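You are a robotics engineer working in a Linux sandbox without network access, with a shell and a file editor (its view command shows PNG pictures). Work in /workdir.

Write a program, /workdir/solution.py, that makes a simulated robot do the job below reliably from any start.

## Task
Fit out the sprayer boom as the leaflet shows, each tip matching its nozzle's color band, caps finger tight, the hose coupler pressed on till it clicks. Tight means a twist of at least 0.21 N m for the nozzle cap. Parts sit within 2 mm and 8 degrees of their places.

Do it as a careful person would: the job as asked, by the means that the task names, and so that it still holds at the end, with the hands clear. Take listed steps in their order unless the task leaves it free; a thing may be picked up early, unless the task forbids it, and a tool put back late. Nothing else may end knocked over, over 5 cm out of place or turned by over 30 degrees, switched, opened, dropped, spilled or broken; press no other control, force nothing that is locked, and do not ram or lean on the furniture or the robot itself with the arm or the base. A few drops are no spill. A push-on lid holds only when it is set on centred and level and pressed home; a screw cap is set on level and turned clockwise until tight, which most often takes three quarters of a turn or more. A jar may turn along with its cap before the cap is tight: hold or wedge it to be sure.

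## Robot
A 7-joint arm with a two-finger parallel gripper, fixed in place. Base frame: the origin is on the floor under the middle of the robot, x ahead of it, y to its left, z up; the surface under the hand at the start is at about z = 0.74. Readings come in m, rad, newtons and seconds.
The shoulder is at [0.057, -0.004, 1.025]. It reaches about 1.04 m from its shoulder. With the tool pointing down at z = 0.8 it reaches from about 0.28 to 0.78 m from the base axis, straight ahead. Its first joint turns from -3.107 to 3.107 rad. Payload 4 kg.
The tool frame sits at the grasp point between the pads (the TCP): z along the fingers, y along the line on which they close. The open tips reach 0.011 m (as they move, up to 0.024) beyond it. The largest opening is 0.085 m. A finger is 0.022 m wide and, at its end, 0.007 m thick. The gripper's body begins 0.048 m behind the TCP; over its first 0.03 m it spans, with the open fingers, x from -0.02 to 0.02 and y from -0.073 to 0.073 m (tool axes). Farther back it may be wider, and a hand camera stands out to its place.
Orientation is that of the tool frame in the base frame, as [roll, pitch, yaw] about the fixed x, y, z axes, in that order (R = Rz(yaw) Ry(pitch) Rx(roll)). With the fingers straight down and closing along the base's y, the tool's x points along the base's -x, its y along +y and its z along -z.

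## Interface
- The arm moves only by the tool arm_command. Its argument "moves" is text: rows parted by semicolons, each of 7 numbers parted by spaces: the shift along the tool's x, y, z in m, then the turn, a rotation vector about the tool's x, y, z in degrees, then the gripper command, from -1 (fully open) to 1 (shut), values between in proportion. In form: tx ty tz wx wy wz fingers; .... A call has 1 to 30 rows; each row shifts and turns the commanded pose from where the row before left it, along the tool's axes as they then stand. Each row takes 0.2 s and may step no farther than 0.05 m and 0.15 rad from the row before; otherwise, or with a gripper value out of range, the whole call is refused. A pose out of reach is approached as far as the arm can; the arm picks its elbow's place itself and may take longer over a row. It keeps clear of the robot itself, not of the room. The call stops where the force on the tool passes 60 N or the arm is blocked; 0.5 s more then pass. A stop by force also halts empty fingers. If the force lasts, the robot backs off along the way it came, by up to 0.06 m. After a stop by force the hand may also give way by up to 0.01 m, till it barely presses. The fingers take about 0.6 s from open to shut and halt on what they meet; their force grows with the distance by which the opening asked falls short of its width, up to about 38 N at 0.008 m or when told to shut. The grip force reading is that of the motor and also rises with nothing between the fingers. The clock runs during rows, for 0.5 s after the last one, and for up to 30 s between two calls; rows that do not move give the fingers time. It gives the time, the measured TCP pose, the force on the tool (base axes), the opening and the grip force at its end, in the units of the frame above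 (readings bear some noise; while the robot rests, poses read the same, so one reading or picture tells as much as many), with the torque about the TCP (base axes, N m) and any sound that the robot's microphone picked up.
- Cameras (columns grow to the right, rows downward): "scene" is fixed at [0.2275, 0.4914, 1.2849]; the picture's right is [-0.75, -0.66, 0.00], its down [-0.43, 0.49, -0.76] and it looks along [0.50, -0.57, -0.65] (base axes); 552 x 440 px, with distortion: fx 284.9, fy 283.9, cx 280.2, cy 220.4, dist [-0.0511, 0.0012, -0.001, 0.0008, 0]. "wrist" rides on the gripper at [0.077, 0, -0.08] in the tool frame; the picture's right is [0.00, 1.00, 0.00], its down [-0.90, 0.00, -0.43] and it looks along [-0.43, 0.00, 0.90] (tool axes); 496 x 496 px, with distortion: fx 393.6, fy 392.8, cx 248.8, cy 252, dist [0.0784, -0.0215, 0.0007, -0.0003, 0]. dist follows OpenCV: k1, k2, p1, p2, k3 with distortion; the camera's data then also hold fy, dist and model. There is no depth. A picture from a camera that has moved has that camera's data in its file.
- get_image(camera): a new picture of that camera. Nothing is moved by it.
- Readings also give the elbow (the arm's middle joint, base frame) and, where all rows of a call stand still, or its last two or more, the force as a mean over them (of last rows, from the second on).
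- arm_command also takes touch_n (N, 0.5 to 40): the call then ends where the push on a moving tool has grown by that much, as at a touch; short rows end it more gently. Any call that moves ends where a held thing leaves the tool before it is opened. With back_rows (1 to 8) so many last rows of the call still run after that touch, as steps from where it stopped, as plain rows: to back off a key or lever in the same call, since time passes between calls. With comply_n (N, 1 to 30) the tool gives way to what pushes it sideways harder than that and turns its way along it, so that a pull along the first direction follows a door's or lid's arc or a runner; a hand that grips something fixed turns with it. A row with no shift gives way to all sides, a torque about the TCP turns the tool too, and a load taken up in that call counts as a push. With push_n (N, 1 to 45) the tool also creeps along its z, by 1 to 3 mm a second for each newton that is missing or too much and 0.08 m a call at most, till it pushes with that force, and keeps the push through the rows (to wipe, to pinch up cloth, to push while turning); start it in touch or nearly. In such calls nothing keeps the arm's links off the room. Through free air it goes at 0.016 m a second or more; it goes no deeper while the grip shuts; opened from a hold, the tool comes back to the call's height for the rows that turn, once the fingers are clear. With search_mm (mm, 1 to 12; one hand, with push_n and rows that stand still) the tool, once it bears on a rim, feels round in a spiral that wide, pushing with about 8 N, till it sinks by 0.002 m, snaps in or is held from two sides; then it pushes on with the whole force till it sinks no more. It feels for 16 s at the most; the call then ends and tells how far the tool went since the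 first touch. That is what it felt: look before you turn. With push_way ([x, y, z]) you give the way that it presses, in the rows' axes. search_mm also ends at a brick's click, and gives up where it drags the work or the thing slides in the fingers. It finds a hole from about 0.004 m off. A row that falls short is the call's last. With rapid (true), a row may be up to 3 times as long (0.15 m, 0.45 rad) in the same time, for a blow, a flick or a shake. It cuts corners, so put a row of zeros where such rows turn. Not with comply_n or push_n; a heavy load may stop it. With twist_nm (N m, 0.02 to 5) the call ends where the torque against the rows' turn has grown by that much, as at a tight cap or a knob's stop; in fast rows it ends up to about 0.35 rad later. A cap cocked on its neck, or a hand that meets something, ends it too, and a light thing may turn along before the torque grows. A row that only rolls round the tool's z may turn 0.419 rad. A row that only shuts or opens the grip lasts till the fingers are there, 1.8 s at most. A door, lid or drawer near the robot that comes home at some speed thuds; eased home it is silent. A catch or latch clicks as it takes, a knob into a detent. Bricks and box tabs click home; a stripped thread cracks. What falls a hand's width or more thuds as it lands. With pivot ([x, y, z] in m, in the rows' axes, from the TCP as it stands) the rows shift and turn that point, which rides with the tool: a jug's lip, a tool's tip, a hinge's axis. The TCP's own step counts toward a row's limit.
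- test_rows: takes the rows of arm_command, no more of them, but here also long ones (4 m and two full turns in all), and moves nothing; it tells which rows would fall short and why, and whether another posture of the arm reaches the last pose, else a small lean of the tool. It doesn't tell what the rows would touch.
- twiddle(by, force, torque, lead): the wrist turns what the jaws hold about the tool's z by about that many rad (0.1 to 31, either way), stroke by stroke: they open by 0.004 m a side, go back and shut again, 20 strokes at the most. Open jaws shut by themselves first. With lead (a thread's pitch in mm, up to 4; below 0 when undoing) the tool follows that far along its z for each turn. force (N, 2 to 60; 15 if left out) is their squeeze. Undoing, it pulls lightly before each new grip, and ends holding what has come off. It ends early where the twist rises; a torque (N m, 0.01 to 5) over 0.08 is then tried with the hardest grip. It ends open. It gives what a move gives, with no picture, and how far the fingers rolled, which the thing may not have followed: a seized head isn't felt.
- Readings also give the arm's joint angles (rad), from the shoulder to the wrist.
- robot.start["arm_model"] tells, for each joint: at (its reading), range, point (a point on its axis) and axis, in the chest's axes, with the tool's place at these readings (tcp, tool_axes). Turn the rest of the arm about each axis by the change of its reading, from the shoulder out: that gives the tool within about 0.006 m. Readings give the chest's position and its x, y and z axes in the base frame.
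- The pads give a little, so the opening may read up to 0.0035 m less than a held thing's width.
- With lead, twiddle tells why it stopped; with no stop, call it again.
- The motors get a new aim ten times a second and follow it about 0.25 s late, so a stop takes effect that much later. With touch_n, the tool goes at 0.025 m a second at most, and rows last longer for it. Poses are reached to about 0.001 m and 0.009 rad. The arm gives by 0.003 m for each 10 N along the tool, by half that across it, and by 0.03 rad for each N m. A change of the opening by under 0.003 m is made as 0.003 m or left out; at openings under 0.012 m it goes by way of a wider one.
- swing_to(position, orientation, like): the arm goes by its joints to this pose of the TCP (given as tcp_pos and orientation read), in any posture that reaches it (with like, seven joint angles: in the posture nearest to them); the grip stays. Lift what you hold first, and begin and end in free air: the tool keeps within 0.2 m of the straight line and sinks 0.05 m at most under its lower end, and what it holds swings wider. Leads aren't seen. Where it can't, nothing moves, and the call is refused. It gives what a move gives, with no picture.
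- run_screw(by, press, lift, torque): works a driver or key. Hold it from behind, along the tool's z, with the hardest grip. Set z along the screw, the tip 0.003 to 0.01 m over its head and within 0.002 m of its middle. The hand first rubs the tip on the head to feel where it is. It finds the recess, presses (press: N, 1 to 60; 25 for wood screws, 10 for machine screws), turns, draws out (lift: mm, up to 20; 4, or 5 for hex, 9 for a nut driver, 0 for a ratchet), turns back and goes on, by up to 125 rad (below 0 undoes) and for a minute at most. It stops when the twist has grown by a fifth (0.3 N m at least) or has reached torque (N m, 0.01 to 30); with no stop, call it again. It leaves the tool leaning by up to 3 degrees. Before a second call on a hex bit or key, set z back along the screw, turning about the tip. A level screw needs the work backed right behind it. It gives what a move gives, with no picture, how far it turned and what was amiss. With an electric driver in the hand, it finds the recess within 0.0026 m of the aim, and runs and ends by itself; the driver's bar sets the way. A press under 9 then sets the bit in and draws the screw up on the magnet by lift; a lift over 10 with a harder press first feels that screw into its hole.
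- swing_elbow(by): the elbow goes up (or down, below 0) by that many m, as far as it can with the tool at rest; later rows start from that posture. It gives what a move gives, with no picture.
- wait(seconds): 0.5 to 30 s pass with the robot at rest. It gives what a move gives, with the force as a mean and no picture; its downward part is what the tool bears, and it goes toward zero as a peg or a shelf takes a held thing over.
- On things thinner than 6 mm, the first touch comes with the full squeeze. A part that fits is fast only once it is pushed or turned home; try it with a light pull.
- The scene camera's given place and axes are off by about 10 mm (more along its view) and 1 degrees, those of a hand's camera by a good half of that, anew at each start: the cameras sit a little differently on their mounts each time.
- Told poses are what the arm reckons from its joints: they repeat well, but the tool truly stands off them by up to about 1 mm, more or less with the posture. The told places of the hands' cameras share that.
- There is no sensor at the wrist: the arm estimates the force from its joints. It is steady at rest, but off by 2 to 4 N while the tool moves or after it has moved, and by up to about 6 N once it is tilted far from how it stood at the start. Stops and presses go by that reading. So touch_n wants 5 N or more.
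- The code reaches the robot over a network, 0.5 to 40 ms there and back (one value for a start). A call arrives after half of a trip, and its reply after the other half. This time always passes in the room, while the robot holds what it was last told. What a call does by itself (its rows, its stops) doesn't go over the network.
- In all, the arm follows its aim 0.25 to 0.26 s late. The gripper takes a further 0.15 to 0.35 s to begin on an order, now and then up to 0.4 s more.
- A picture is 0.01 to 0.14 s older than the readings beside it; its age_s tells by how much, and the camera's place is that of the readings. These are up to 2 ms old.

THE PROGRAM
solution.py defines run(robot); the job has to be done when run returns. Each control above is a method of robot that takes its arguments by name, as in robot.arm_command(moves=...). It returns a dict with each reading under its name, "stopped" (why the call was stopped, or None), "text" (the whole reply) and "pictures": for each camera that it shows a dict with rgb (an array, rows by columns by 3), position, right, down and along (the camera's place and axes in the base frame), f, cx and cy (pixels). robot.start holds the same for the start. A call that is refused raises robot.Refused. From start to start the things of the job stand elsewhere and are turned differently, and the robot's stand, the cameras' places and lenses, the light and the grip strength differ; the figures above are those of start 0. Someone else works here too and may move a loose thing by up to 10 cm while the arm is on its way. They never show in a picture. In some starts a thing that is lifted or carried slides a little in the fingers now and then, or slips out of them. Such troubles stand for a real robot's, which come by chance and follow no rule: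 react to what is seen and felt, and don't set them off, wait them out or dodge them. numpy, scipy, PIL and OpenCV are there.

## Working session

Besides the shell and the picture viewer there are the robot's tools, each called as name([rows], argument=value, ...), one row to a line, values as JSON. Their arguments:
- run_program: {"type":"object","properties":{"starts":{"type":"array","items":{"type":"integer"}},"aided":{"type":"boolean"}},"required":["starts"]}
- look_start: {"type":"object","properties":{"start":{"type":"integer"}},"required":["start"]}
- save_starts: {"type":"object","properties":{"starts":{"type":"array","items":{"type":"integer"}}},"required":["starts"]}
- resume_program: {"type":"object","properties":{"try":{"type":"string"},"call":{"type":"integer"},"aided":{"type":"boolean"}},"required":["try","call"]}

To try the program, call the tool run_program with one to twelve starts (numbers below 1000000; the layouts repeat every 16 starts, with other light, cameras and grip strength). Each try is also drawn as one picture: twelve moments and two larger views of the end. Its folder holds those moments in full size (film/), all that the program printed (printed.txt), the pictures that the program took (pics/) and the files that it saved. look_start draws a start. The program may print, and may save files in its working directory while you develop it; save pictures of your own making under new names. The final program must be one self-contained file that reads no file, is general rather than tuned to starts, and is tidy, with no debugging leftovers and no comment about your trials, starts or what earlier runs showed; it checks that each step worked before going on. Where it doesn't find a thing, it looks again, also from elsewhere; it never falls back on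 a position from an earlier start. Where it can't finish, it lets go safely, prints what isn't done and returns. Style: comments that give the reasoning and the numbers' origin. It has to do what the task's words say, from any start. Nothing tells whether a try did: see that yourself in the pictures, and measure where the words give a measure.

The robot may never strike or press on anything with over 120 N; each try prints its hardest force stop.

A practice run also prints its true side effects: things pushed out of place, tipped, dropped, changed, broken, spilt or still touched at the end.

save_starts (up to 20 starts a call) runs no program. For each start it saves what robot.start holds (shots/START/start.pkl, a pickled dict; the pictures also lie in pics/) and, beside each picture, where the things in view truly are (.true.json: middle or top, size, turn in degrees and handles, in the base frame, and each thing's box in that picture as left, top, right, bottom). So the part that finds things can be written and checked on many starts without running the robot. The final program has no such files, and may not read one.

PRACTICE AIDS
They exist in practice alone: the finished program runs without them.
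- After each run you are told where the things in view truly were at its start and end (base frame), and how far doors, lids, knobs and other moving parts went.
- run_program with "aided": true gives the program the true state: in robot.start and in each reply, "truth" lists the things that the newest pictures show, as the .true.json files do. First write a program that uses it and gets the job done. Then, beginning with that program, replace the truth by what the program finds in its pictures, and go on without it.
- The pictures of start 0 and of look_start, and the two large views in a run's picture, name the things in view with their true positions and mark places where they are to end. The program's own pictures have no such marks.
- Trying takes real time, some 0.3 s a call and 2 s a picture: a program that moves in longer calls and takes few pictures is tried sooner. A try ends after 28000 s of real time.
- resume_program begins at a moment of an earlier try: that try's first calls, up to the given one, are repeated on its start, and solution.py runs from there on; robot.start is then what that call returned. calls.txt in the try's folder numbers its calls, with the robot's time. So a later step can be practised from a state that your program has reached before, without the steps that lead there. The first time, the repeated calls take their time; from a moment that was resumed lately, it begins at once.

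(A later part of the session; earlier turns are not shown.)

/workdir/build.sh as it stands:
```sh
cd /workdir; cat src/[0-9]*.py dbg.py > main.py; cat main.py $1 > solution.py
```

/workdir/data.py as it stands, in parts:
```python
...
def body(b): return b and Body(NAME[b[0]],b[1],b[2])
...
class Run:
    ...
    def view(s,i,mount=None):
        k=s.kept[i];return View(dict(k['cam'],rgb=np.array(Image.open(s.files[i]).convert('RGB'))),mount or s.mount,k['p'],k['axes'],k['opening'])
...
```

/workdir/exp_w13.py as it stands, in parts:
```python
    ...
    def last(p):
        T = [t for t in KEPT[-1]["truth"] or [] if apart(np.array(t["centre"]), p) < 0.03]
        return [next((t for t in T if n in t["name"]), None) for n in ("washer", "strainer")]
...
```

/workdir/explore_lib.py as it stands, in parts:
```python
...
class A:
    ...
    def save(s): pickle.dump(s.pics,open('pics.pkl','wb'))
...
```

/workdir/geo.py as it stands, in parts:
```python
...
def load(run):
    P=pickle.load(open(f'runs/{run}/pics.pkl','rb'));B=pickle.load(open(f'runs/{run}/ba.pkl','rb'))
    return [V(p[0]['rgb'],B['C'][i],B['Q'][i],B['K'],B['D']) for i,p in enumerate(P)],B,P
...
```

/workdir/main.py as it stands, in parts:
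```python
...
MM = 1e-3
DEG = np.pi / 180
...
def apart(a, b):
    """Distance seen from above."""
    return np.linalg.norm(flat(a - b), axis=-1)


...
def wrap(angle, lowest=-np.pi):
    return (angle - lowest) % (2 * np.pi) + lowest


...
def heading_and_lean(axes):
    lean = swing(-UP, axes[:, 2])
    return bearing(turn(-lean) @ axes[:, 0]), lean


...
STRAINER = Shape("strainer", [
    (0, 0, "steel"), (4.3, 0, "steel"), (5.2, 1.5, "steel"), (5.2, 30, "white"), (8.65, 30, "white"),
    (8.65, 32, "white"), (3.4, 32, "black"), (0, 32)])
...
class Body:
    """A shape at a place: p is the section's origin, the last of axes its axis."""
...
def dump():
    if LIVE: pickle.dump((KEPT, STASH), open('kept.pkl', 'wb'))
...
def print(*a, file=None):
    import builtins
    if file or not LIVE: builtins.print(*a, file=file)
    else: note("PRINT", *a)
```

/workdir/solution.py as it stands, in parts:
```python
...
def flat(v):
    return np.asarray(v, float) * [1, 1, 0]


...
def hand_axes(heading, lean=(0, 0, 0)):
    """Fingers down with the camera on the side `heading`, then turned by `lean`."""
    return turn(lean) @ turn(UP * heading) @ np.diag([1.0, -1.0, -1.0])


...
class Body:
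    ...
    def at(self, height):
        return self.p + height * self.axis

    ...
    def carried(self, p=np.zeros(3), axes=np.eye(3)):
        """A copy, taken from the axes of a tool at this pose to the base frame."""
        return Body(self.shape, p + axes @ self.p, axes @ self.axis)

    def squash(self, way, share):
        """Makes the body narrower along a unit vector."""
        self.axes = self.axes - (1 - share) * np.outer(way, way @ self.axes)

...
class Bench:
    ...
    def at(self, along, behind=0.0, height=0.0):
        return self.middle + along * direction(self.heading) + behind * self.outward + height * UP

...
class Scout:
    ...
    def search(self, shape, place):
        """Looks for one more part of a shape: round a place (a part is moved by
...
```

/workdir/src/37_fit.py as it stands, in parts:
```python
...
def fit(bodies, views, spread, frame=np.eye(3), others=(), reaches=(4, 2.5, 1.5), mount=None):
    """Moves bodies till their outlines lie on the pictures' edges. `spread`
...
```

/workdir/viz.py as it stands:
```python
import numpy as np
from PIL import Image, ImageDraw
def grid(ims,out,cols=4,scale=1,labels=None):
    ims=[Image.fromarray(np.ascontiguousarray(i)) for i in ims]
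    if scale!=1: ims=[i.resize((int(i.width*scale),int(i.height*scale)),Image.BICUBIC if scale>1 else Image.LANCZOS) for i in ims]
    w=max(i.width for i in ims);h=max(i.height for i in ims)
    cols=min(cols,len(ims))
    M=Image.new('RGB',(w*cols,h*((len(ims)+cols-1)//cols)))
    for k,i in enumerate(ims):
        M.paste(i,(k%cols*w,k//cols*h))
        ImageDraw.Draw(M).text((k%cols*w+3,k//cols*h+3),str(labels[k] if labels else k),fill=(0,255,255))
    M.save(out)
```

```bash
cd /workdir && cat runs/039*/log.txt | grep '^W ' | cut -c1-110 | sed 's/, /,/g' | sort | head -40; grep -h '^VARIANTS' runs/03[5-9]*/solution.py runs/04[0-6]*/solution.py | sort | uniq -c; cat data.py
```

```text
W H ASKEW blue -5 [([-1,-1,3],2,129.0),([-2,-7,0],0,175.0)] 0.100
W H ASKEW blue -5 [([1,1,3],0,135.0),([1,0,-4],17,134.0)] 1.800
W H ok blue -5 [([-1,-1,4],2,134.0),([0,0,-6],0,136.0)] 1.500
W H ok blue -5 [([0,-1,3],2,130.0),([0,0,-6],0,132.0)] 0.600
W H ok blue -5 [([0,0,2],2,129.0),([0,0,-6],0,133.0)] -2.100
W H ok blue -5 [([0,0,3],1,134.0),([0,0,-8],0,135.0)] 2.200
W H ok blue -5 [([0,0,3],2,130.0),([0,0,-6],0,133.0)] 1.200
W H ok blue -5 [([0,0,4],2,130.0),([0,0,-6],0,134.0)] 0.800
W H ok red -25 [([0,0,4],1,160.0),([-1,0,-6],0,163.0)] 1.600
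W H ok red -25 [([0,0,4],1,161.0),([-1,0,-6],0,163.0)] 1.300
W H ok red -25 [([0,0,5],0,160.0),([0,0,-6],0,163.0)] 3.200
W H ok red -25 [([0,0,5],1,160.0),([0,0,-6],0,164.0)] 0.800
W H ok red -25 [([0,0,5],2,160.0),([0,0,-6],0,162.0)] 0.400
W H ok red -25 [([1,-1,5],2,161.0),([0,0,-6],0,-178.0)] 0.300
W H ok yellow -10 [([0,-1,3],1,148.0),([1,0,-6],0,150.0)] 1.200
W H ok yellow -10 [([0,0,3],1,148.0),([0,0,-6],0,151.0)] -0.200
W H ok yellow -10 [([0,0,3],2,148.0),([0,-1,-6],0,152.0)] 0.900
W H ok yellow -10 [([0,0,3],2,148.0),([0,0,-6],0,151.0)] 1.100
W H ok yellow -10 [([0,0,3],3,148.0),([0,0,-6],0,150.0)] 0.600
W H ok yellow -10 [([1,0,3],1,148.0),([0,0,-6],0,150.0)] 2.800
W N ok blue -5 [([0,-1,3],1,129.0),([-1,0,-8],0,130.0)] 1.400
W N ok blue -5 [([0,0,3],2,134.0),([0,0,-8],0,134.0)] 0.200
W N ok blue -5 [([0,0,4],2,129.0),([0,0,-8],0,132.0)] 0.500
W N ok blue -5 [([1,0,3],2,134.0),([0,0,-8],0,135.0)] 0.700
W N ok red -25 [([0,0,3],2,160.0),([0,0,-8],0,163.0)] 0.100
W N ok red -25 [([0,0,4],1,160.0),([0,0,-8],0,164.0)] -1.200
W N ok red -25 [([0,0,4],1,161.0),([0,0,-8],0,162.0)] 1.100
W N ok red -25 [([0,0,5],2,161.0),([0,0,-8],0,162.0)] -1.000
W N ok red -25 [([1,0,5],2,161.0),([0,0,-8],0,172.0)] 0.100
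W N ok red -25 [([1,0,5],2,161.0),([1,-1,-6],40,-177.0)] 1.100
W N ok yellow -10 [([0,-1,3],1,148.0),([1,0,-6],25,149.0)] 0.500
W N ok yellow -10 [([0,0,3],1,148.0),([-1,0,-8],0,148.0)] 1.800
W N ok yellow -10 [([0,0,3],2,148.0),([-1,0,-8],0,170.0)] 0.900
W N ok yellow -10 [([0,0,3],2,148.0),([1,0,-6],26,143.0)] 0.800
W N ok yellow -10 [([0,0,4],1,148.0),([-1,0,-8],0,156.0)] 0.200
W N ok yellow -10 [([0,1,2],2,148.0),([0,-1,-8],0,144.0)] 2.000
     12 VARIANTS = [dict(name="H", up=2, off=0.6), dict(name="N", up=2, off=0.6, strainer=0)]
import pickle,glob,os,json,time,sys,types
from main import *
import main
from viz import grid
from PIL import Image
np.set_printoptions(suppress=True,precision=2,linewidth=200)
SH={'nozzle strainer':STRAINER,'sealing washer':WASHER,'nozzle cap':CAP,'hose coupler':COUPLER,**{f'{c} spray tip':TIPS[c] for c in COLOURS}}
NAME={s.name:s for s in [*SH.values(),*NOZZLES.values(),INLET]}
def body(b): return b and Body(NAME[b[0]],b[1],b[2])
SHOULDER=np.array([.057,-.004,1.025])
class Run:
    def __init__(s,name):
        s.dir='runs/'+name;s.kept,s.stash=pickle.load(open(s.dir+'/kept.pkl','rb'))
        s.files=sorted(glob.glob(s.dir+'/pics/*_wrist.png'),key=lambda f:int(os.path.basename(f).split('_')[0]));s.files=s.files[len(s.files)-len(s.kept):] if len(s.files)>len(s.kept) else s.files
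        m=(s.stash or s.kept)[-1]['mount'];s.mount=Mount(*m[:2]);s.mount.gains=m[2]
    def view(s,i,mount=None):
        k=s.kept[i];return View(dict(k['cam'],rgb=np.array(Image.open(s.files[i]).convert('RGB'))),mount or s.mount,k['p'],k['axes'],k['opening'])
    def truth(s,idx): return list({(t['name'],tuple(np.round(t['centre'],2))):t for i in idx for t in s.kept[i]['truth'] or []}.values())
def bench_of(st):
    d=st['bench'];B=Bench(d['middle'],bearing(d['outward'])+np.pi/2,SHOULDER);B.middle=d['middle']
    B.nozzles={k:body(v) for k,v in d['nozzles'].items()};B.inlet=body(d['inlet']);B.leaflet=d['leaflet'];B.rack=d['rack']
    B.loose=[body(b) for b in d['loose']];B.fitted=[body(b) for b in d['fitted']]
    if B.inlet: B.model_boom()
    return B
def fake_arm():
    return Arm(types.SimpleNamespace(start=pickle.load(open('shots/0/start.pkl','rb'))))
def crop(v,bodies,half=None,size=300,others=(),gam=1,dots=True):
    b=bodies[0];c3=b.at(b.shape.section[:,1].min()/2+b.shape.section[:,1].max()/2);c=v.project(c3[None])[0]
    half=(half or 30*MM)*v.focal[0]/np.linalg.norm(c3-v.eye);k=size/2/half
    g=np.stack(np.meshgrid(np.arange(size),np.arange(size)),-1)/k+c-half
    im=np.ascontiguousarray((255*(np.clip(v.sample(g,how=cv2.INTER_CUBIC),0,255)/255)**gam).astype(np.uint8))
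    for b,col in zip(bodies if dots else [],[(0,255,255),(255,0,255),(0,255,0),(255,255,0)]):
        P,T,pa=b.outline(v.eye,others);P=b.p+P@b.axes.T
        for u in (v.project(P[v.sees(P)])-c+half)*k: cv2.circle(im,tuple(int(round(x)) for x in u),1 if size>250 else 0,col,-1)
    return im
from builtins import print
```

```bash
cd /workdir && cat > t40.py <<'EOF'
from data import *
import re
rows=[]
for d in sorted(glob.glob('runs/0[4-6]*')):
    if not os.path.exists(d+'/log.txt') or not os.path.exists(d+'/kept.pkl'): continue
    L=open(d+'/log.txt').read().split('\n')
    idx=[i for i,l in enumerate(L) if l.startswith('the ')]+[len(L)]
    src=open(d+'/solution.py').read()
    eased='Eases the grip before' in src and 'fast_go' not in src
    for a,b in zip(idx,idx[1:]):
        if not L[a].startswith('the washer'): continue
        seg=L[a:b];txt='\n'.join(seg)
        if '  set True' not in txt: continue
        m=re.search(r'on the (\w+) .*pitch (-?\d+) off (\S+) \[(.*?)\]',L[a]);z=float(m[4].split()[2])
        noz=[l for l in seg if l.startswith('NOZ')]
        if noz:
            k=re.search(r'\[(-?\d+|None), (-?\d+|None)\] (None|\(\[.*?\], (\d+)\))',noz[0])
            if 'tiltNone' in noz[0]: continue
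            bad=k[1]=='None' or abs(int(k[1]))>25 or int(k[4])>40
        else: bad='not on its seat' in txt or 'not in its' in txt
        rows.append((d[5:],m[1],int(m[2]),float(m[3]),z>.76,eased,bad,'nudged' in txt))
pickle.dump(rows,open('rows.pkl','wb'))
import collections
C=collections.defaultdict(lambda:[0,0])
for r in rows:
    c=C[r[4],r[5],int(np.sign(r[2]))*min(abs(r[2]),15)];c[0]+=r[6];c[1]+=1
for k in sorted(C): print('peg,eased,pitch',k,C[k])
C=collections.defaultdict(lambda:[0,0])
for r in rows:
    c=C[r[0][:3],r[4],r[5]];c[0]+=r[6];c[1]+=1
print({k:v for k,v in sorted(C.items())})
print([r[:4] for r in rows if r[6] and not r[5]])
EOF
python t40.py
```

```text
peg,eased,pitch (False, False, -11) [0, 3]
peg,eased,pitch (False, False, -10) [1, 6]
peg,eased,pitch (False, False, -6) [0, 1]
peg,eased,pitch (False, False, -5) [0, 1]
peg,eased,pitch (False, False, -1) [1, 1]
peg,eased,pitch (False, False, 0) [2, 37]
peg,eased,pitch (False, True, -10) [0, 8]
peg,eased,pitch (False, True, -5) [0, 1]
peg,eased,pitch (False, True, 0) [2, 48]
peg,eased,pitch (True, False, -15) [1, 4]
peg,eased,pitch (True, False, -10) [1, 13]
peg,eased,pitch (True, False, -5) [0, 21]
peg,eased,pitch (True, False, 0) [6, 67]
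peg,eased,pitch (True, True, -15) [3, 21]
peg,eased,pitch (True, True, -10) [2, 29]
peg,eased,pitch (True, True, -5) [8, 57]
peg,eased,pitch (True, True, 0) [14, 96]
{('040', True, True): [0, 4], ('041', False, True): [0, 2], ('041', True, True): [1, 35], ('042', False, True): [0, 1], ('042', True, True): [1, 36], ('047', False, True): [2, 27], ('049', True, True): [7, 35], ('050', False, True): [0, 1], ('050', True, True): [3, 26], ('051', True, True): [9, 35], ('052', False, True): [0, 1], ('052', True, True): [6, 32], ('055', False, True): [0, 25], ('057', False, False): [3, 31], ('060', False, False): [1, 2], ('060', True, False): [1, 33], ('061', False, False): [0, 2], ('061', True, False): [2, 36], ('062', False, False): [0, 11], ('062', True, False): [1, 1], ('066', False, False): [0, 3], ('066', True, False): [4, 35]}
[('057_start662', 'blue', 0, 0.0), ('057_start664', 'red', -10, -0.009), ('057_start664', 'red', -1, -0.007), ('060_start701', 'yellow', 0, 0.0), ('060_start704', 'yellow', 0, 0.0), ('061_start1001', 'yellow', 0, 0.0), ('061_start1003', 'red', -20, -0.005), ('062_start713', 'blue', 0, 0.0), ('066_start1012', 'red', -10, 0.0), ('066_start1013', 'blue', 0, 0.0), ('066_start1018', 'red', 0, 0.0), ('066_start1022', 'blue', 0, 0.0)]
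```

```bash
cd /workdir; for n in 039 041 042 052; do f=$(ls -d runs/${n}* | head -1)/solution.py; echo "=== $n"; grep -nE 'WASHER: \(' $f | cut -c1-170; sed -n '/def let_go/,/^$/p' $f | head -12; done; f=$(ls -d runs/042* | head -1)/solution.py; sed -n '/def set_on/,/^$/p;/def settle(/,/^$/p;/def take/,/^$/p' $f | grep -v 'note('
```

```text
=== 039
1026:HOLDS = {STRAINER: (17.3, 31, 3.8), WASHER: (17.5, 1.9, 2.2), CAP: (33.6, 10.5, 6.5), COUPLER: (31.4, 19, 9),
1029:FALLEN_HOLDS = {**HOLDS, WASHER: (17.5, 1.9, 2.5), **{tip: (17.6, 1.15, 3) for tip in TIPS.values()}}
1423:    STRAINER: (-24.5, -27, -38), WASHER: (2.5, 0, -6), CAP: (2, -8, -12.3), COUPLER: (3, -17, -19),
    def let_go(self, opening):
        self.arm.set_opening(opening)
        self.grip = None
        self.rise()

=== 041
1030:HOLDS = {STRAINER: (17.3, 31, 3.8), WASHER: (17.5, 1.9, 2.5), CAP: (33.6, 10.5, 6.5), COUPLER: (31.4, 19, 9),
1437:    STRAINER: (-24.5, -27, -38, 0.3), WASHER: (2.5, 0, -6, -0.6), CAP: (2, -8, -12.3, 3), COUPLER: (3, -17, -19, 3),
    def let_go(self, opening):
        """Eases the grip before it opens, since squeezed rubber springs back."""
        for width in [*(self.arm.opening + np.array([-0.7, 2.5]) * MM if self.grip else ()), opening]:
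            self.arm.set_opening(width)
        self.grip = None
        self.rise()

=== 042
1033:HOLDS = {STRAINER: (17.3, 31, 3.8), WASHER: (17.5, 1.9, 2.5), CAP: (33.6, 10.5, 6.5), COUPLER: (31.4, 19, 9),
1440:    STRAINER: (-24.5, -27, -38, 0.3), WASHER: (2.5, 0, -6, -0.6), CAP: (2, -8, -12.3, 3), COUPLER: (3, -17, -19, 3),
    def let_go(self, opening):
        """Eases the grip before it opens, since squeezed rubber springs back."""
        for width in [*(self.arm.opening + np.array([-0.7, 2.5]) * MM if self.grip else ()), opening]:
            self.arm.set_opening(width)
        self.grip = None
        self.rise()

=== 052
1033:HOLDS = {STRAINER: (17.3, 31, 3.8), WASHER: (17.5, 1.9, 2.5), CAP: (33.6, 10.5, 6.5), COUPLER: (31.4, 19, 9),
1440:    STRAINER: (-24.5, -27, -38, 0.3), WASHER: (0.6, 0, -6, 0), CAP: (2, -8, -12.3, 3), COUPLER: (3, -17, -19, 3),
    def let_go(self, opening):
        """Eases the grip before it opens, since squeezed rubber springs back."""
        for width in [*(self.arm.opening + np.array([-0.7, 2.5]) * MM if self.grip else ()), opening]:
            self.arm.set_opening(width)
        self.grip = None
        self.rise()

    def settle(self, p, axes, point, tolerance=0.5 * MM):
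        """Comes down to a pose so that a point of the tool stands at its place.
        Friction in the joints swallows small corrections and scatters each
        landing by 0.25 mm, so it lands anew, corrected by half the error, till
        one is near enough. Returns whether the way was free."""
        aim = p
        for count in range(12):
            lift = 0 if count else 4 * MM
            way = [(aim + height * UP, axes) for height in (4 * MM, 4 * MM, (4 * MM + lift) / 2, lift, lift)]
            if not self.follow(self.line((self.aim_p, self.aim_axes), way[0], 5 * MM) + way[1:], touch_n=TOUCH):
                return False
            error = p + lift * UP + axes @ point - self.p - self.axes @ point
            if count and np.linalg.norm(error * [1, 1, 0.7]) < tolerance + count * 0.03 * MM:
                break
            aim = aim + error * (0.5 if count else 1)
        return True

    def take(self, stance):
        arm, bench, grip, part = self.arm, self.bench, stance.grip, stance.body
        arm.width = stance.opening
        self.travel(*stance.pose(HOVER))
        if not self.relocate(part, self.snap(), 6 * MM, bench.near(part.p, [part])):
            self.planner.failed.append(stance.pose())
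            self.miss(part, "is not where it was seen")
        if not arm.settle(*stance.pose(), grip.point, 0.4 * MM):
            self.planner.failed.append(stance.pose())
            raise Trouble(f"the fingers met something on the way to the {part.shape.name}")
        if stance.lift:       # to get round a thin part, the pads have to rest on the top
            arm.move(arm.aim_p - (stance.lift + 0.5 * MM) * UP)
        inside = part.carried(-arm.axes.T @ arm.p, arm.axes.T)
        # About 20 N hold a light part; what is turned or pressed needs the full 38 N.
        arm.set_opening(grip.least_width - (9 if part.shape in (CAP, COUPLER) else 4) * MM)
        # The pads give a little, and a loose washer squashes by 3 mm.
        if not (arm.holds() and grip.least_width - 3.5 * MM < arm.opening < grip.width + 1.5 * MM):
            arm.set_opening(stance.opening)
            self.planner.failed.append(stance.pose())
            self.miss(part, "is not between the pads")
        grip.shut_on(inside)
        self.grip = grip
        bench.loose.remove(part)
        if not self.rise():
            raise Trouble(f"the {part.shape.name} did not come up")

    def set_on(self, step):
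        """Carries the held part over its seat, checks both from there, centres
        the part and lowers it by feel."""
        arm, stance, seat = self.arm, step.stance, step.seat
        self.travel(*stance.pose(HOVER))
        view, part, seen = self.snap(), self.held, seat.carried()
        stash("over", self, seat)
        part.shape = SHADED.get(part.shape, part.shape)
        quality = fit([part], [view], [1, 1, 0, 0, 0, 0], frame=arm.axes)
        # If a part never looks right against this background, feeling has to do.
        if step.tries <= MOST_TRIES // 2 and (quality < WEAK_FIT or np.linalg.norm(part.p - self.held.p) > 1.5 * MM):
            raise Trouble(f"the {step.shape.name} has slid in the fingers")
        self.relocate(seen, view, 0, [part, *self.bench.fitted_on(seat)])
        if apart(seen.p, seat.p) < 1.5 * MM:
            stance.body.p = at_height(seen.p, stance.body.p[2])
        way = step.heights.clear - step.heights.set_on
        centred = arm.settle(*stance.pose(way), self.grip.point, 0.25 * MM)
        if centred:
            arm.move(arm.aim_p - (way + step.heights.push) * UP, step=way / 5, touch_n=12)
        if not (centred and arm.holds() and self.held.p[2] < stance.body.p[2] + stance.lift + 4 * MM):
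            if step.shape is CAP:
                self.bench.fitted.remove(self.bench.fitted_on(seat)[-1])        # the tip is checked anew
            raise Trouble(f"the {step.shape.name} did not go onto its seat")
```

```bash
cd /workdir && for n in 041 042; do for d in runs/${n}*; do echo -n "${d##*start}: "; awk '/^the /{w=($0~/^the washer/)} w&&/^(the |TROUBLE|  sits|  fish)/{print}' $d/log.txt | sed -E 's/^the washer on the (.).*pitch (-?[0-9]+).*/\1\2/; s/^  sits [0-9]+ ([0-9]) ([0-9.]+).*/s\2/; s/TROUBLE the washer//' | cut -c1-30| tr '\n' ' '; echo; done; done
```

```text
208: r0 s0.857 b0 s0.837 y0 s0.773 
209: r-25 s0.780 b-5 s0.261 s0.134 TROUBLE nudged s0.153   fish 11.100  stood askew b-5 s0.884  is not between the pads  is not between the pads y-10 s0.848 
210: r-5 s0.864 b0 s0.833 y0 s0.837 
211: r-15 s0.768 b-5 s0.837 y-5 s0.863 
212: r-10 s0.727 b-5 s0.690 y-5 s0.814 
213: r-5 s0.837 b0 s0.854 y0 s0.795 
214: r-5 s0.933 b0 s0.952 y0 s0.000 s0.000 TROUBLE nudged s0.000   fish 0.000  is not on its seat TROUBLE no washer is to be see TROUBLE no washer is to be see TROUBLE no washer is to be see 
215: r-10 s0.872 b0 s0.733 y0 s0.791 
216: r-10 s0.877 b0 s0.826 y0 s0.804 
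217: r0 s0.171 s0.058 TROUBLE nudged s0.773 b0 s0.870 y0 TROUBLE a move ended early (st s0.000 s0.000 TROUBLE nudged s0.000   fish 0.000  is not on its seat y0  is not where it was seen y-5  is not between the pads y0  is not where it was seen y-5  is not between the pads y0  is not between the pads y0  is not between the pads y0 s0.822 
222: r-5 s0.889 b0 s0.902 y0 s0.800 
223: r-10 s0.867 b0 s0.854 y0 s0.814 
218: r0 s0.822 b0 s0.814 y0 s0.023 s0.071 TROUBLE nudged s0.200   fish 2.900  stood askew  is not between the pads y0 s0.729 
219: r-20 s0.911 b-5 s0.864 y-10 s0.870 
220: r-5 s0.791 b0 s0.791 y0 s0.833 
221: r-5 s0.851 b0 s0.878 y0 s0.932 
225: r-25 s0.750 b-5 s0.822 y-10 s0.786 
228: r-10 s0.783 b-5 s0.905 y-5 s0.913 
230: r-5 s0.902 b0 s0.833 y0 s0.946 
232: r-10 s0.739 b0 s0.791 y0 s0.881 
234: r0 s0.762 b0 s0.909 y0 s0.788 
235: r-20 s0.614 b-5 s0.778 y-10 s0.826 
236: r-5 s0.841 b0 s0.854 y0 s0.952 
237: r-5 s0.884 b0 s0.977 y0 s0.000 s0.000 TROUBLE nudged s0.000   fish 0.000  is not on its seat TROUBLE no washer is to be see TROUBLE no washer is to be see TROUBLE no washer is to be see 
```

```bash
cd /workdir && cat > t41.py <<'EOF'
from data import *
import re
rows=[]
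for d in sorted(glob.glob('runs/049*')+glob.glob('runs/05[012357]*')+glob.glob('runs/060*')):
    if not os.path.exists(d+'/kept.pkl'): continue
    K,S=pickle.load(open(d+'/kept.pkl','rb'))
    for s in S:
        if s['tag']!='release' or s['n']>=len(K): continue
        seat=s['more'][0][1];a,b=K[s['n']-1],K[s['n']]
        def T(k,n): return next((t for t in k['truth'] or [] if n in t['name'] and apart(np.array(t['centre']),seat)<.03),None)
        w0,w1,s0,s1=T(a,'washer'),T(b,'washer'),T(a,'strainer') or T(K[s['n']-2],'strainer'),T(b,'strainer')
        if not w0 or not s0: continue
        bad=not w1 or abs(wrap((w1['yaw']-w0['yaw'])*DEG))>20*DEG or abs(w1['tilt']-w0['tilt'])>40
        rows.append((int(d[5:8]),bad,w0['yaw'],s0['yaw'],heading_and_lean(a['axes'])[0]/DEG,a['opening']/MM,w0['centre'][2],*(np.array(s0['centre'][:2])-np.round(s0['centre'][:2],2))/MM,*(np.array(w0['centre'][:2])-np.round(s0['centre'][:2],2))/MM,s0['tilt'],s0['centre'][2],a['t']))
R=np.array(rows,float);np.save('R.npy',R);bad=R[:,1]>0
print(len(R),bad.sum(),w0)
for name,ang in (('washer',R[:,2]),('w-strainer',R[:,2]-R[:,3]),('w-hand',R[:,2]-R[:,4]),('strainer',R[:,3]),('hand',R[:,4])):
    out=[]
    for n in range(1,50):
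        z=np.exp(1j*n*ang*DEG);y=bad-bad.mean();stat=abs((y*(z-z.mean())).sum())**2/(y.var()*(abs(z-z.mean())**2).sum())
        out.append((round(stat,1),n,round(np.angle((y*z).sum())/DEG/n,1)))
    print(name,[tuple(map(float,o)) for o in sorted(out)[::-1][:4]])
print('means bad',R[bad,5:].mean(0),'\nok',R[~bad,5:].mean(0))
for nm,v in (('s off',np.hypot(R[:,7],R[:,8])),('w off',np.hypot(R[:,9],R[:,10])),('w-s',np.hypot(R[:,9]-R[:,7],R[:,10]-R[:,8])),('z',R[:,6]*1000)):
    v=v.round(1);print(nm,{float(u):(int(bad[v==u].sum()),int((v==u).sum())) for u in np.unique(v)})
EOF
python t41.py
```

```text
216 28 {'name': 'sealing washer', 'centre': [0.59, 0.1, 0.83], 'size': [0.018, 0.018, 0.004], 'yaw': -115.0, 'tilt': 0, 'foot_top_z': [0.828, 0.832]}
washer [(4.3, 42.0, -2.9), (3.9, 38.0, 0.9), (3.4, 33.0, -1.0), (3.3, 37.0, -4.5)]
w-strainer [(5.7, 5.0, -0.3), (4.4, 27.0, 3.4), (4.0, 8.0, 20.5), (3.5, 7.0, -18.5)]
w-hand [(2.4, 49.0, 0.7), (2.0, 5.0, 26.5), (1.7, 48.0, 3.4), (1.5, 4.0, -31.1)]
strainer [(3.2, 22.0, -5.9), (3.2, 5.0, 26.5), (3.1, 19.0, -3.7), (3.0, 36.0, -4.4)]
hand [(2.8, 24.0, -5.7), (2.8, 23.0, -6.7), (2.6, 25.0, -4.7), (2.6, 22.0, -7.9)]
means bad [ 16.88   0.83   0.     0.25  -0.18   0.29   0.     0.81 272.1 ] 
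ok [ 16.07   0.83  -0.12   0.1   -0.04   0.07   0.     0.81 309.14]
s off {0.0: (8, 129), 1.0: (19, 78), 1.4: (1, 9)}
w off {0.0: (11, 138), 1.0: (13, 61), 1.4: (4, 13), 2.0: (0, 3), 2.2: (0, 1)}
w-s {0.0: (7, 99), 1.0: (15, 85), 1.4: (3, 22), 2.0: (2, 5), 2.2: (1, 5)}
z {824.0: (0, 1), 829.0: (0, 4), 830.0: (3, 38), 831.0: (8, 70), 832.0: (11, 79), 833.0: (1, 10), 834.0: (1, 2), 839.0: (2, 5), 840.0: (2, 7)}
```

```bash
cd /workdir && cat > t42.py <<'EOF'
import numpy as np
R=np.load('R.npy');bad=R[:,1]>0
s=np.hypot(R[:,7],R[:,8])>.5;w=np.hypot(R[:,9],R[:,10])>.5
for a in (0,1):
    for b in (0,1): m=(s==a)&(w==b);print('strainer off',a,'washer off',b,bad[m].sum(),m.sum())
for r in np.unique(R[:,0]):
    m=R[:,0]==r;print(r,[(int(bad[m&(s==a)].sum()),int((m&(s==a)).sum())) for a in (0,1)])
import collections
C=collections.defaultdict(lambda:[0,0])
for r,b in zip(R,bad):
    c=C[int(round(r[7])),int(round(r[8]))];c[0]+=int(b);c[1]+=1
print(sorted(C.items()))
EOF
python t42.py; cat t39.py; sed -n 1,128p src/37_fit.py | grep -nE '^def |"""' 
```

```text
strainer off 0 washer off 0 3 85
strainer off 0 washer off 1 5 44
strainer off 1 washer off 0 8 53
strainer off 1 washer off 1 12 34
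49.0 [(2, 19), (5, 14)]
50.0 [(1, 17), (2, 9)]
51.0 [(3, 19), (6, 14)]
52.0 [(2, 15), (4, 18)]
55.0 [(0, 16), (0, 8)]
57.0 [(0, 22), (1, 10)]
60.0 [(0, 21), (2, 14)]
[((-1, 0), [6, 33]), ((-1, 1), [0, 6]), ((0, -1), [1, 6]), ((0, 0), [8, 129]), ((0, 1), [7, 25]), ((1, -1), [0, 1]), ((1, 0), [5, 14]), ((1, 1), [1, 2])]
from data import *
import re
def go(n):
    r=Run(n);L=[l for l in open(r.dir+'/log.txt') if l.startswith('NOZ')];out=[]
    for st,l in zip([s for s in r.stash if s['tag']=='release'],L):
        i=st['n']-1;v=r.view(i);seat,w=body(st['more'][0]),body(st['more'][1]);A=v.axes
        if v.opening<.016: continue
        s=seat.carried();w2=w.carried()
        q1=fit([w2],[v],[1,1,0,0,0,0]);q2=fit([s],[v],[1,1,0,0,0,0],others=[w2])
        w3=w.carried();fit([w3],[v],[2,2,2,3,3,0])
        u=r.view(i+1);e=Body(WASHER,seat.at(-6*MM));q3=fit([e],[u],[1,1,0,0,0,0],others=[seat]);s2=seat.carried();fit([s2],[u],[1,1,0,0,0,0],others=[e])
        f=lambda d:(d@A)[:2]/MM
        out.append((f"{n[-3:]} {re.search(r'tilt.*?]',l)[0]} q {q1:.2f} {q2:.2f} {q3:.2f} w{f(w2.p-w.p)} s{f(s.p-seat.p)} rel{f(w2.p-s.p)} end{f(e.p-s2.p)} dz {(w3.middle-w.middle)[2]/MM:.2f}",crop(v,[w2,s],half=22*MM,size=400,gam=.55)))
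    return out
if __name__=='__main__':
    from multiprocessing import Pool
    A=sum(Pool(2).map(go,[n for n in sorted(os.listdir('runs')) if n[:3] in sys.argv[1:]]),[])
    for a in A: print(a[0])
    ims=[a[1] for a in A[::5]][:6]
    Image.fromarray(np.vstack([np.hstack(ims[k:k+3]) for k in (0,3)])).save('v/c.png')
8:def find_edges(view, points, tangents, reach, paints=None):
9:    """Searches `reach` pixels to both sides of modelled edge points for the
12:    steel may be lighter or darker than what lies behind them."""
33:def fit(bodies, views, spread, frame=np.eye(3), others=(), reaches=(4, 2.5, 1.5), mount=None):
34:    """Moves bodies till their outlines lie on the pictures' edges. `spread`
37:    and the pads. Returns the share of outline points that found an edge."""
79:def seek(body, views, span, step=1.2 * MM, heights=(0,), frame=np.eye(3), others=()):
80:    """Shifts a body, up to `span` along the first two axes of `frame` and by one
82:    outline. Returns that score, from 0 to 1."""
107:def painted(body, views, others=()):
108:    """How well, from 0 to 1, the views show the body's paints inside its outline."""
```

```bash
cd /workdir && sh build.sh && cp fallback_067.py solution.py && cat src/37_fit.py | sed -n 1,78p && cat > t43.py <<'EOF'
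from data import *
def go(n):
    try: r=Run(n)
    except Exception: return []
    K=r.kept;out=[];last={}
    for s in r.stash:
        if s['tag']=='over' and s['held'][0]=='strainer': over=s
        if s['tag']=='seated' and s['more'][1][0]=='strainer' and K[s['n']-1]['who'][0]=='check_seated':
            v=r.view(s['n']-1);seat=body(s['more'][0]);st=body(s['more'][1]);s2=seat.carried()
            q2=fit([s2],[v],[1,1,0,0,0,0],others=[st]);st.p+=s2.p-seat.p;q1=fit([st],[v],[1,1,0,0,0,0],others=[s2])
            t=next((t for t in K[s['n']-1]['truth'] or [] if 'strainer' in t['name'] and apart(np.array(t['centre']),seat.p)<.03),None)
            u=r.view(over['n']-1);h0=body(over['held']).carried(u.p if hasattr(u,'p') else K[over['n']-1]['p'],u.axes);h=h0.carried();q3=fit([h],[u],[1,1,0,0,0,0],frame=u.axes)
            h2=h0.carried();fit([h2],[u],[1,1,0,3,3,0],frame=u.axes)
            e=dict(run=n,seat=seat.shape.name,off=(st.p-s2.p)/MM,A=hand_axes(heading_and_lean(v.axes)[0]),q=(q1,q2,q3),true=t and (np.array(t['centre'])-np.round(t['centre'],2))/MM,seen=(s2.p-seat.p)/MM,slide=(h.p-h0.p)/MM,foot=(h2.p-h0.p)/MM,top=(h2.at(.031)-h0.at(.031))/MM,bad=None,lean=np.linalg.norm(heading_and_lean(v.axes)[1])/DEG,inhand=over['held'][1][0]/MM)
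            last[seat.shape.name]=e;out.append(e)
        if s['tag']=='release' and s['n']<len(K) and s['more'][0][0] in last:
            e=last.pop(s['more'][0][0]);seat=body(s['more'][0]);a,b=K[s['n']-1],K[s['n']]
            def T(k,n): return next((t for t in k['truth'] or [] if n in t['name'] and apart(np.array(t['centre']),seat.p)<.03),None)
            w0,w1=T(a,'washer'),T(b,'washer')
            if not w0: continue
            e['bad']=bool(not w1 or abs(wrap((w1['yaw']-w0['yaw'])*DEG))>20*DEG or abs(w1['tilt']-w0['tilt'])>40)
            v=r.view(s['n']-1);w=body(a['held']).carried(a['p'],a['axes']);s2=seat.carried()
            if v.opening<.016: w.squash(v.axes[:,1],v.opening/.0172)
            q=fit([w],[v],[1,1,0,0,0,0]);fit([s2],[v],[1,1,0,0,0,0],others=[w]);e['w']=flat(w.p-s2.p)/MM;e['o']=v.opening/MM
        elif s['tag']=='seated' and s['more'][1][0]=='washer' and s['more'][0][0] in last and int(n[:3]) in (41,42,61,66):
            e=last.pop(s['more'][0][0]);w=body(s['more'][1]);e['bad']=fit([w],[r.view(s['n']-1)],[1,1,0,0,0,0],others=[body(s['more'][0])])<.1
    return out
if __name__=='__main__':
    from multiprocessing import Pool
    A=sum(Pool(2).map(go,[n for n in sorted(os.listdir('runs')) if n[:3] in sys.argv[1:]]),[])
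    pickle.dump(A,open('A.pkl','wb'));print(len(A),sum(a['bad'] is not None for a in A))
EOF
time python t43.py 041 042 049 050 051 052 055 057 060 061 066
```

```text
# ----------------------------------------------------------------- fitting

FAINTEST_EDGE = 8         # grey levels a pixel; the grain makes up to about 6


def find_edges(view, points, tangents, reach, paints=None):
    """Searches `reach` pixels to both sides of modelled edge points for the
    real edge. Returns its pixels, the normals and its contrast. Where a point
    has a paint, the likeness to it has to fall along the normal; white and
    steel may be lighter or darker than what lies behind them."""
    pixels = view.project(points)
    along = unit(view.project(points + 0.1 * MM * tangents) - pixels)
    normals = np.stack([along[:, 1], -along[:, 0]], axis=1)
    steps = np.arange(-reach - 2, reach + 2.1, 0.25)
    lines = pixels[:, None] + steps[:, None] * normals[:, None]
    colours = view.sample(lines, how=cv2.INTER_CUBIC)
    steps = steps[8:-8]
    slope = np.linalg.norm(colours[:, 10:-6] - colours[:, 6:-10], axis=2)
    contrast = slope.copy()
    for paint in set(() if paints is None else paints) - {"white", "steel"}:
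        like = view.sample(lines[paints == paint], view.likeness(paint))
        contrast[paints == paint] *= np.clip((like[:, :-16] - like[:, 16:]) / 0.3, 0, 1)
    contrast[:, 1:-1] *= (slope[:, 1:-1] >= slope[:, :-2]) & (slope[:, 1:-1] > slope[:, 2:])
    best = 1 + (np.sqrt(contrast) * np.exp(-0.5 * (steps / reach) ** 2))[:, 1:-1].argmax(axis=1)
    rows = np.arange(len(best))
    before, peak, after = (slope[rows, best + k] for k in (-1, 0, 1))
    between = np.clip(0.5 * (before - after) / np.minimum(before - 2 * peak + after, -1e-6), -1, 1)
    return pixels + (steps[best] + 0.25 * between)[:, None] * normals, normals, contrast[rows, best]


def fit(bodies, views, spread, frame=np.eye(3), others=(), reaches=(4, 2.5, 1.5), mount=None):
    """Moves bodies till their outlines lie on the pictures' edges. `spread`
    tells how far they may be off: mm along, then degrees about the axes of
    `frame`. With `mount`, the hand's camera is corrected too, by these bodies
    and the pads. Returns the share of outline points that found an edge."""
    spread = np.array(spread) * np.repeat([MM, DEG], 3)
    movers = [(body, body.p, body.axes, body.middle - body.p) for body in bodies]
    scales = np.array([spread] * len(bodies) + [np.repeat([6 * MM, 0.6 * DEG], 3)] * bool(mount))
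    told = mount and (mount.place, mount.axes)

    def gaps(change, edges):
        steps = scales.copy()
        steps[scales > 0] *= change
        for (body, p, axes, half), step in zip(movers, steps):
            tilt = turn(frame @ step[3:])
            body.p, body.axes = p + frame @ step[:3] + half - tilt @ half, tilt @ axes
        if mount:
            mount.place, mount.axes = told[0] + steps[-1, :3], turn(steps[-1, 3:]) @ told[1]
        return np.concatenate([
            np.where(contrast > FAINTEST_EDGE,
                     ((view.project(body.p + points @ body.axes.T) - pixels) * normals).sum(axis=1), 9)
            for view, body, points, pixels, normals, contrast in edges])

    def misfit(change, edges, reach):
        # Wrong edges count little (Cauchy's loss); the spread acts as a spring.
        gap = gaps(change, edges) / (reach / 3)
        return np.concatenate([np.sign(gap) * np.sqrt(np.log1p(gap * gap)), change])

    change = np.zeros((scales > 0).sum())
    for reach in reaches:
        edges = []
        for view in views:
            outlines = [(view, *pad_outline(view.opening), None)] if mount else []
            for body in bodies:
                outline = body.outline(view.eye, others)
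                seen = view.sees(body.p + outline[0] @ body.axes.T)
                outlines += [(body, *(values[seen] for values in outline))] * int(seen.any())
            for body, points, tangents, paints in outlines:
                found = find_edges(view, body.p + points @ body.axes.T, tangents @ body.axes.T, reach, paints)
                edges.append((view, body, points, *found))
        if not edges:
            return 0.0
        change = least_squares(misfit, change, args=(edges, reach), x_scale="jac", ftol=1e-4, max_nfev=20).x
    return (abs(gaps(change, edges)) < 1).mean()


212 204
real	0m19.357s
user	0m33.200s
sys	0m1.429s
```

```bash
cd /workdir && cat > t44.py <<'EOF'
from data import *
import collections
A=pickle.load(open('A.pkl','rb'))
print(collections.Counter(a['run'][:3] for a in A))
off=np.array([a['off'] for a in A]);H=np.array([a['off']@a['A'] for a in A]);q=np.array([a['q'] for a in A])
print('q',np.percentile(q,[5,50],axis=0));print('hand axes mean',H.mean(0),'sd',H.std(0))
T=np.array([a['true'] if a['true'] is not None else [np.nan]*3 for a in A])
for k in (0,1): print('true',k,[(v,off[np.round(T[:,k])==v,k].mean().round(2),off[np.round(T[:,k])==v,k].std().round(2)) for v in (-1,0,1)])
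bad=np.array([a['bad'] is True for a in A]);has=np.array([a['bad'] is not None for a in A])
W=np.array([a.get('w',np.full(3,np.nan))@a['A'] for a in A])
for nm in ('seen','slide','foot','top'):
    X=np.array([a[nm]@a['A'] for a in A]);print(nm,X.mean(0),X.std(0),[np.corrcoef(X[:,k],H[:,k])[0,1].round(2) for k in (0,1)])
print('w',np.nanmean(W,0),np.nanstd(W,0),[np.corrcoef(W[has&np.isfinite(W[:,0]),k],H[has&np.isfinite(W[:,0]),k])[0,1].round(2) for k in (0,1)])
im=np.full((420,1260,3),255,np.uint8)
for j,X in enumerate((H,W,W-H)):
    c=np.array([210+420*j,210]);cv2.circle(im,tuple(map(int,c)),102,(200,200,200));cv2.drawMarker(im,tuple(map(int,c)),(200,200,200),0,400)
    for x,b,h,a in zip(X,bad,has,A):
        if h and np.isfinite(x[0]): cv2.circle(im,tuple(map(int,c+x[:2]*120)),3,(255,0,0) if b else (0,0,0) if a['run']<'053' else (0,160,255),-1 if b else 1)
Image.fromarray(im).save('v/d.png')
EOF
python t44.py
```

```text
Counter({'041': 36, '042': 36, '061': 36, '066': 36, '060': 35, '057': 33})
q [[1.   0.63 0.74]
 [1.   0.78 0.89]]
hand axes mean [-0.22 -0.01 38.  ] sd [0.37 0.33 0.  ]
true 0 [(-1, np.float64(-0.71), np.float64(0.11)), (0, np.float64(-0.15), np.float64(0.31)), (1, np.float64(0.4), np.float64(0.19))]
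true 1 [(-1, np.float64(-0.56), np.float64(0.12)), (0, np.float64(-0.1), np.float64(0.29)), (1, np.float64(0.44), np.float64(0.31))]
seen [-0.04  0.01  0.  ] [0.22 0.2  0.  ] [np.float64(0.05), np.float64(-0.0)]
slide [-0.04 -0.01 -0.  ] [0.3  0.15 0.07] [np.float64(0.07), np.float64(-0.01)]
foot [ 0.01  0.06 -0.01] [0.33 0.44 0.05] [np.float64(-0.08), np.float64(-0.04)]
top [-0.07 -0.02 -0.  ] [0.33 0.05 0.05] [np.float64(0.09), np.float64(0.07)]
w [-0.01  0.06  0.  ] [0.34 0.19 0.  ] [np.float64(0.07), np.float64(-0.07)]
```

View /workdir/v/d.png

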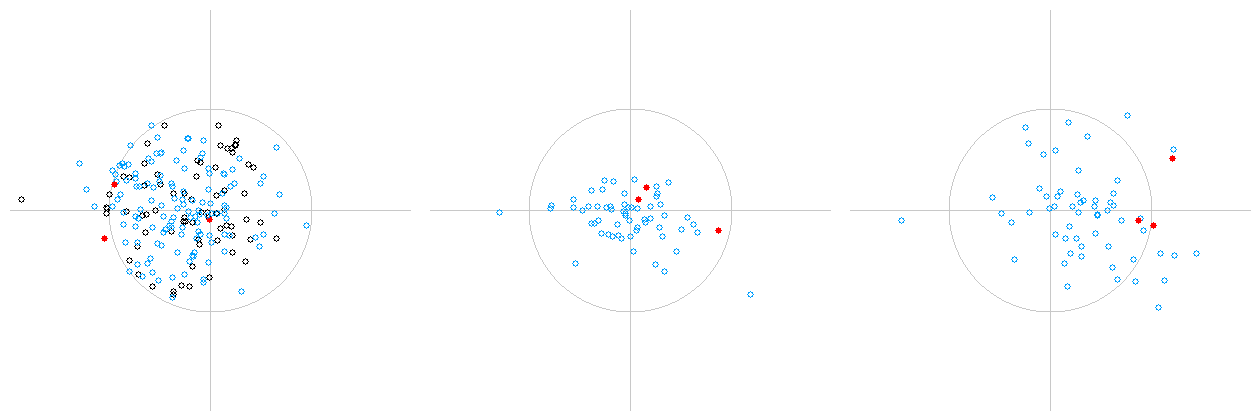

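```bash
cd /workdir && cat > t45.py <<'EOF'
from data import *
import re
def go(n):
    try: r=Run(n)
    except Exception: return []
    K=r.kept;out=[];log=open(r.dir+'/log.txt').read();e=None
    sits={int(m[1]):float(m[2]) for m in re.finditer(r'sits (\d+) 1 ([0-9.]+)',log)}
    for s in r.stash:
        if s['tag']=='over':
            e=None
            if s['held'][0]!='washer': continue
            k=K[s['n']-1];v=r.view(s['n']-1);seat=body(s['more'][0]);st=Body(STRAINER,seat.at(-38*MM));s2=seat.carried();w0=body(s['held']).carried(k['p'],k['axes'])
            if v.opening<.011: continue
            if v.opening<.016: w0.squash(v.axes[:,1],v.opening/.0172)
            q2=fit([s2],[v],[1,1,0,0,0,0],others=[st,w0]);st.p+=s2.p-seat.p;q1=fit([st],[v],[1,1,0,0,0,0],others=[s2,w0]);p0=w0.p;fit([w0],[v],[1,1,0,0,0,0],frame=v.axes)
            def T(k,n): return next((t for t in k['truth'] or [] if n in t['name'] and apart(np.array(t['centre']),seat.p)<.03),None)
            t=T(k,'strainer')
            e=dict(run=n,i=s['n']-1,seat=seat.shape.name,off=flat(st.p-s2.p)/MM,A=hand_axes(heading_and_lean(v.axes)[0]),q=(q1,q2),true=t and (np.array(t['centre'])-np.round(t['centre'],2))/MM,seen=(s2.p-seat.p)/MM,slide=(w0.p-p0)/MM,lean=np.linalg.norm(heading_and_lean(v.axes)[1])/DEG,o=v.opening/MM)
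        if e and s['tag']=='release' and s['n']<len(K):
            a,b=K[s['n']-1],K[s['n']];w0,w1=T(a,'washer'),T(b,'washer')
            if not w0: e=None;continue
            e['bad']=bool(not w1 or abs(wrap((w1['yaw']-w0['yaw'])*DEG))>20*DEG or abs(w1['tilt']-w0['tilt'])>40)
            v=r.view(s['n']-1);w=body(a['held']).carried(a['p'],a['axes']);s2=seat.carried()
            if v.opening<.016: w.squash(v.axes[:,1],v.opening/.0172)
            q=fit([w],[v],[1,1,0,0,0,0]);fit([s2],[v],[1,1,0,0,0,0],others=[w]);e['w']=flat(w.p-s2.p)/MM;out.append(e);e=None
        if e and s['tag']=='seated' and s['n']-1 in sits:
            e['bad']=sits[s['n']-1]<.3;out.append(e);e=None
    return out
if __name__=='__main__':
    from multiprocessing import Pool
    A=sum(Pool(2).map(go,[n for n in sorted(os.listdir('runs')) if n[:3] in sys.argv[1:]]),[])
    pickle.dump(A,open('B.pkl','wb'));print(len(A),sum(a['bad'] for a in A))
    H=np.array([a['off']@a['A'] for a in A]);W=np.array([a.get('w',np.full(3,np.nan))@a['A'] for a in A]);bad=np.array([a['bad'] for a in A])
    print(H.mean(0),H.std(0),np.nanmean(W,0));G=np.array([a['A']@(h-H.mean(0)) for a,h in zip(A,H)])
    im=np.full((840,840,3),255,np.uint8)
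    for j,X in enumerate((H,G,W,W-H)):
        c=np.array([210+420*(j%2),210+420*(j//2)]);cv2.circle(im,tuple(map(int,c)),102,(200,200,200));cv2.drawMarker(im,tuple(map(int,c)),(200,200,200),0,400)
        for x,b,a in zip(X,bad,A):
            if np.isfinite(x[0]): cv2.circle(im,tuple(map(int,c+x[:2]*120)),3,(255,0,0) if b else (0,0,0) if a['o']>16 else (0,160,255),-1 if b else 1)
    Image.fromarray(im).save('v/d.png')
EOF
python t45.py 041 042 047 049 050 051 052 055 057 060 061 062 066
```

```text
386 42
[-0.22 -0.01  0.  ] [0.36 0.34 0.  ] [-0.16  0.04  0.  ]
```

View /workdir/v/d.png

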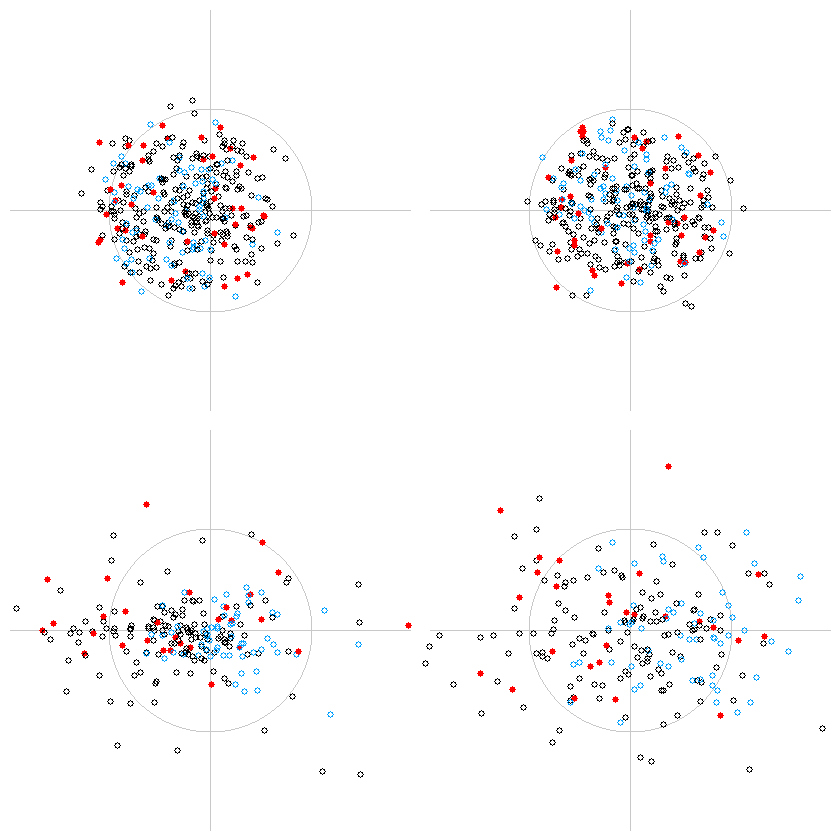

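```bash
cd /workdir && cat > t46.py <<'EOF'
from data import *
from scipy.optimize import minimize
A=pickle.load(open('B.pkl','rb'))
H=np.array([a['off']@a['A'] for a in A]);H-=H.mean(0);W=np.array([a.get('w',np.full(3,np.nan))@a['A'] for a in A]);bad=np.array([a['bad'] for a in A])
n=lambda X:np.hypot(X[:,0],X[:,1]);run=np.array([int(a['run'][:3]) for a in A]);o=np.array([a['o'] for a in A]);lean=np.array([a['lean'] for a in A])
def bins(nm,v,e,m=True): print(nm,[(a,int(bad[m&(v>=a)&(v<b)].sum()),int((m&(v>=a)&(v<b)).sum())) for a,b in zip(e,e[1:])])
bins('s',n(H),[0,.15,.3,.45,.6,.7,2]);bins('w',n(W),[0,.2,.4,.6,.9,3]);bins('w-s',n(W-H),[0,.25,.5,.75,1,3])
bins('s plain runs',n(H),[0,.15,.3,.45,.6,.7,2],~np.isin(run,(49,50,51)))
bins('s soft',n(H),[0,.3,.45,.6,2],o<16);bins('s fast rigid',n(H),[0,.3,.45,.6,2],(o>16)&(run>=60));bins('s eased rigid',n(H),[0,.3,.45,.6,2],(o>16)&np.isin(run,(41,42,52)))
def logit(names,X):
    m=np.isfinite(X).all(1);X=np.c_[np.ones(m.sum()),X[m]];y=bad[m]
    r=minimize(lambda b:np.logaddexp(0,X@b).sum()-y@(X@b),np.zeros(X.shape[1]));p=1/(1+np.exp(-X@r.x));se=np.sqrt(np.diag(np.linalg.inv(X.T@(X*(p*(1-p))[:,None]))))
    print(names,r.x,'z',r.x/se,round(r.fun,1))
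logit('s w w-s soft',np.c_[n(H),n(W),n(W-H),o<16]);logit('s soft lean',np.c_[n(H),o<16,lean]);logit('s w',np.c_[n(H),n(W)])
EOF
python t46.py
```

```text
s [(0, 0, 28), (0.15, 3, 66), (0.3, 6, 89), (0.45, 13, 99), (0.6, 10, 66), (0.7, 10, 38)]
w [(0, 2, 44), (0.2, 7, 64), (0.4, 6, 43), (0.6, 6, 34), (0.9, 7, 37)]
w-s [(0, 2, 30), (0.25, 5, 56), (0.5, 6, 50), (0.75, 7, 43), (1, 8, 43)]
s plain runs [(0, 0, 23), (0.15, 3, 53), (0.3, 4, 63), (0.45, 7, 71), (0.6, 4, 52), (0.7, 5, 27)]
s soft [(0, 0, 20), (0.3, 1, 27), (0.45, 0, 15), (0.6, 1, 19)]
s fast rigid [(0, 3, 32), (0.3, 1, 20), (0.45, 3, 31), (0.6, 3, 23)]
s eased rigid [(0, 0, 24), (0.3, 2, 17), (0.45, 4, 25), (0.6, 5, 37)]
s w w-s soft [-4.71  5.27  1.22 -0.6  -1.41] z [-5.1   3.63  1.64 -0.92 -1.81] 70.6
s soft lean [-3.63  3.43 -1.71 -0.  ] z [-6.55  3.7  -2.31 -0.15] 120.2
s w [-5.1   4.9   1.04] z [-5.8   3.85  1.95] 73.5
```

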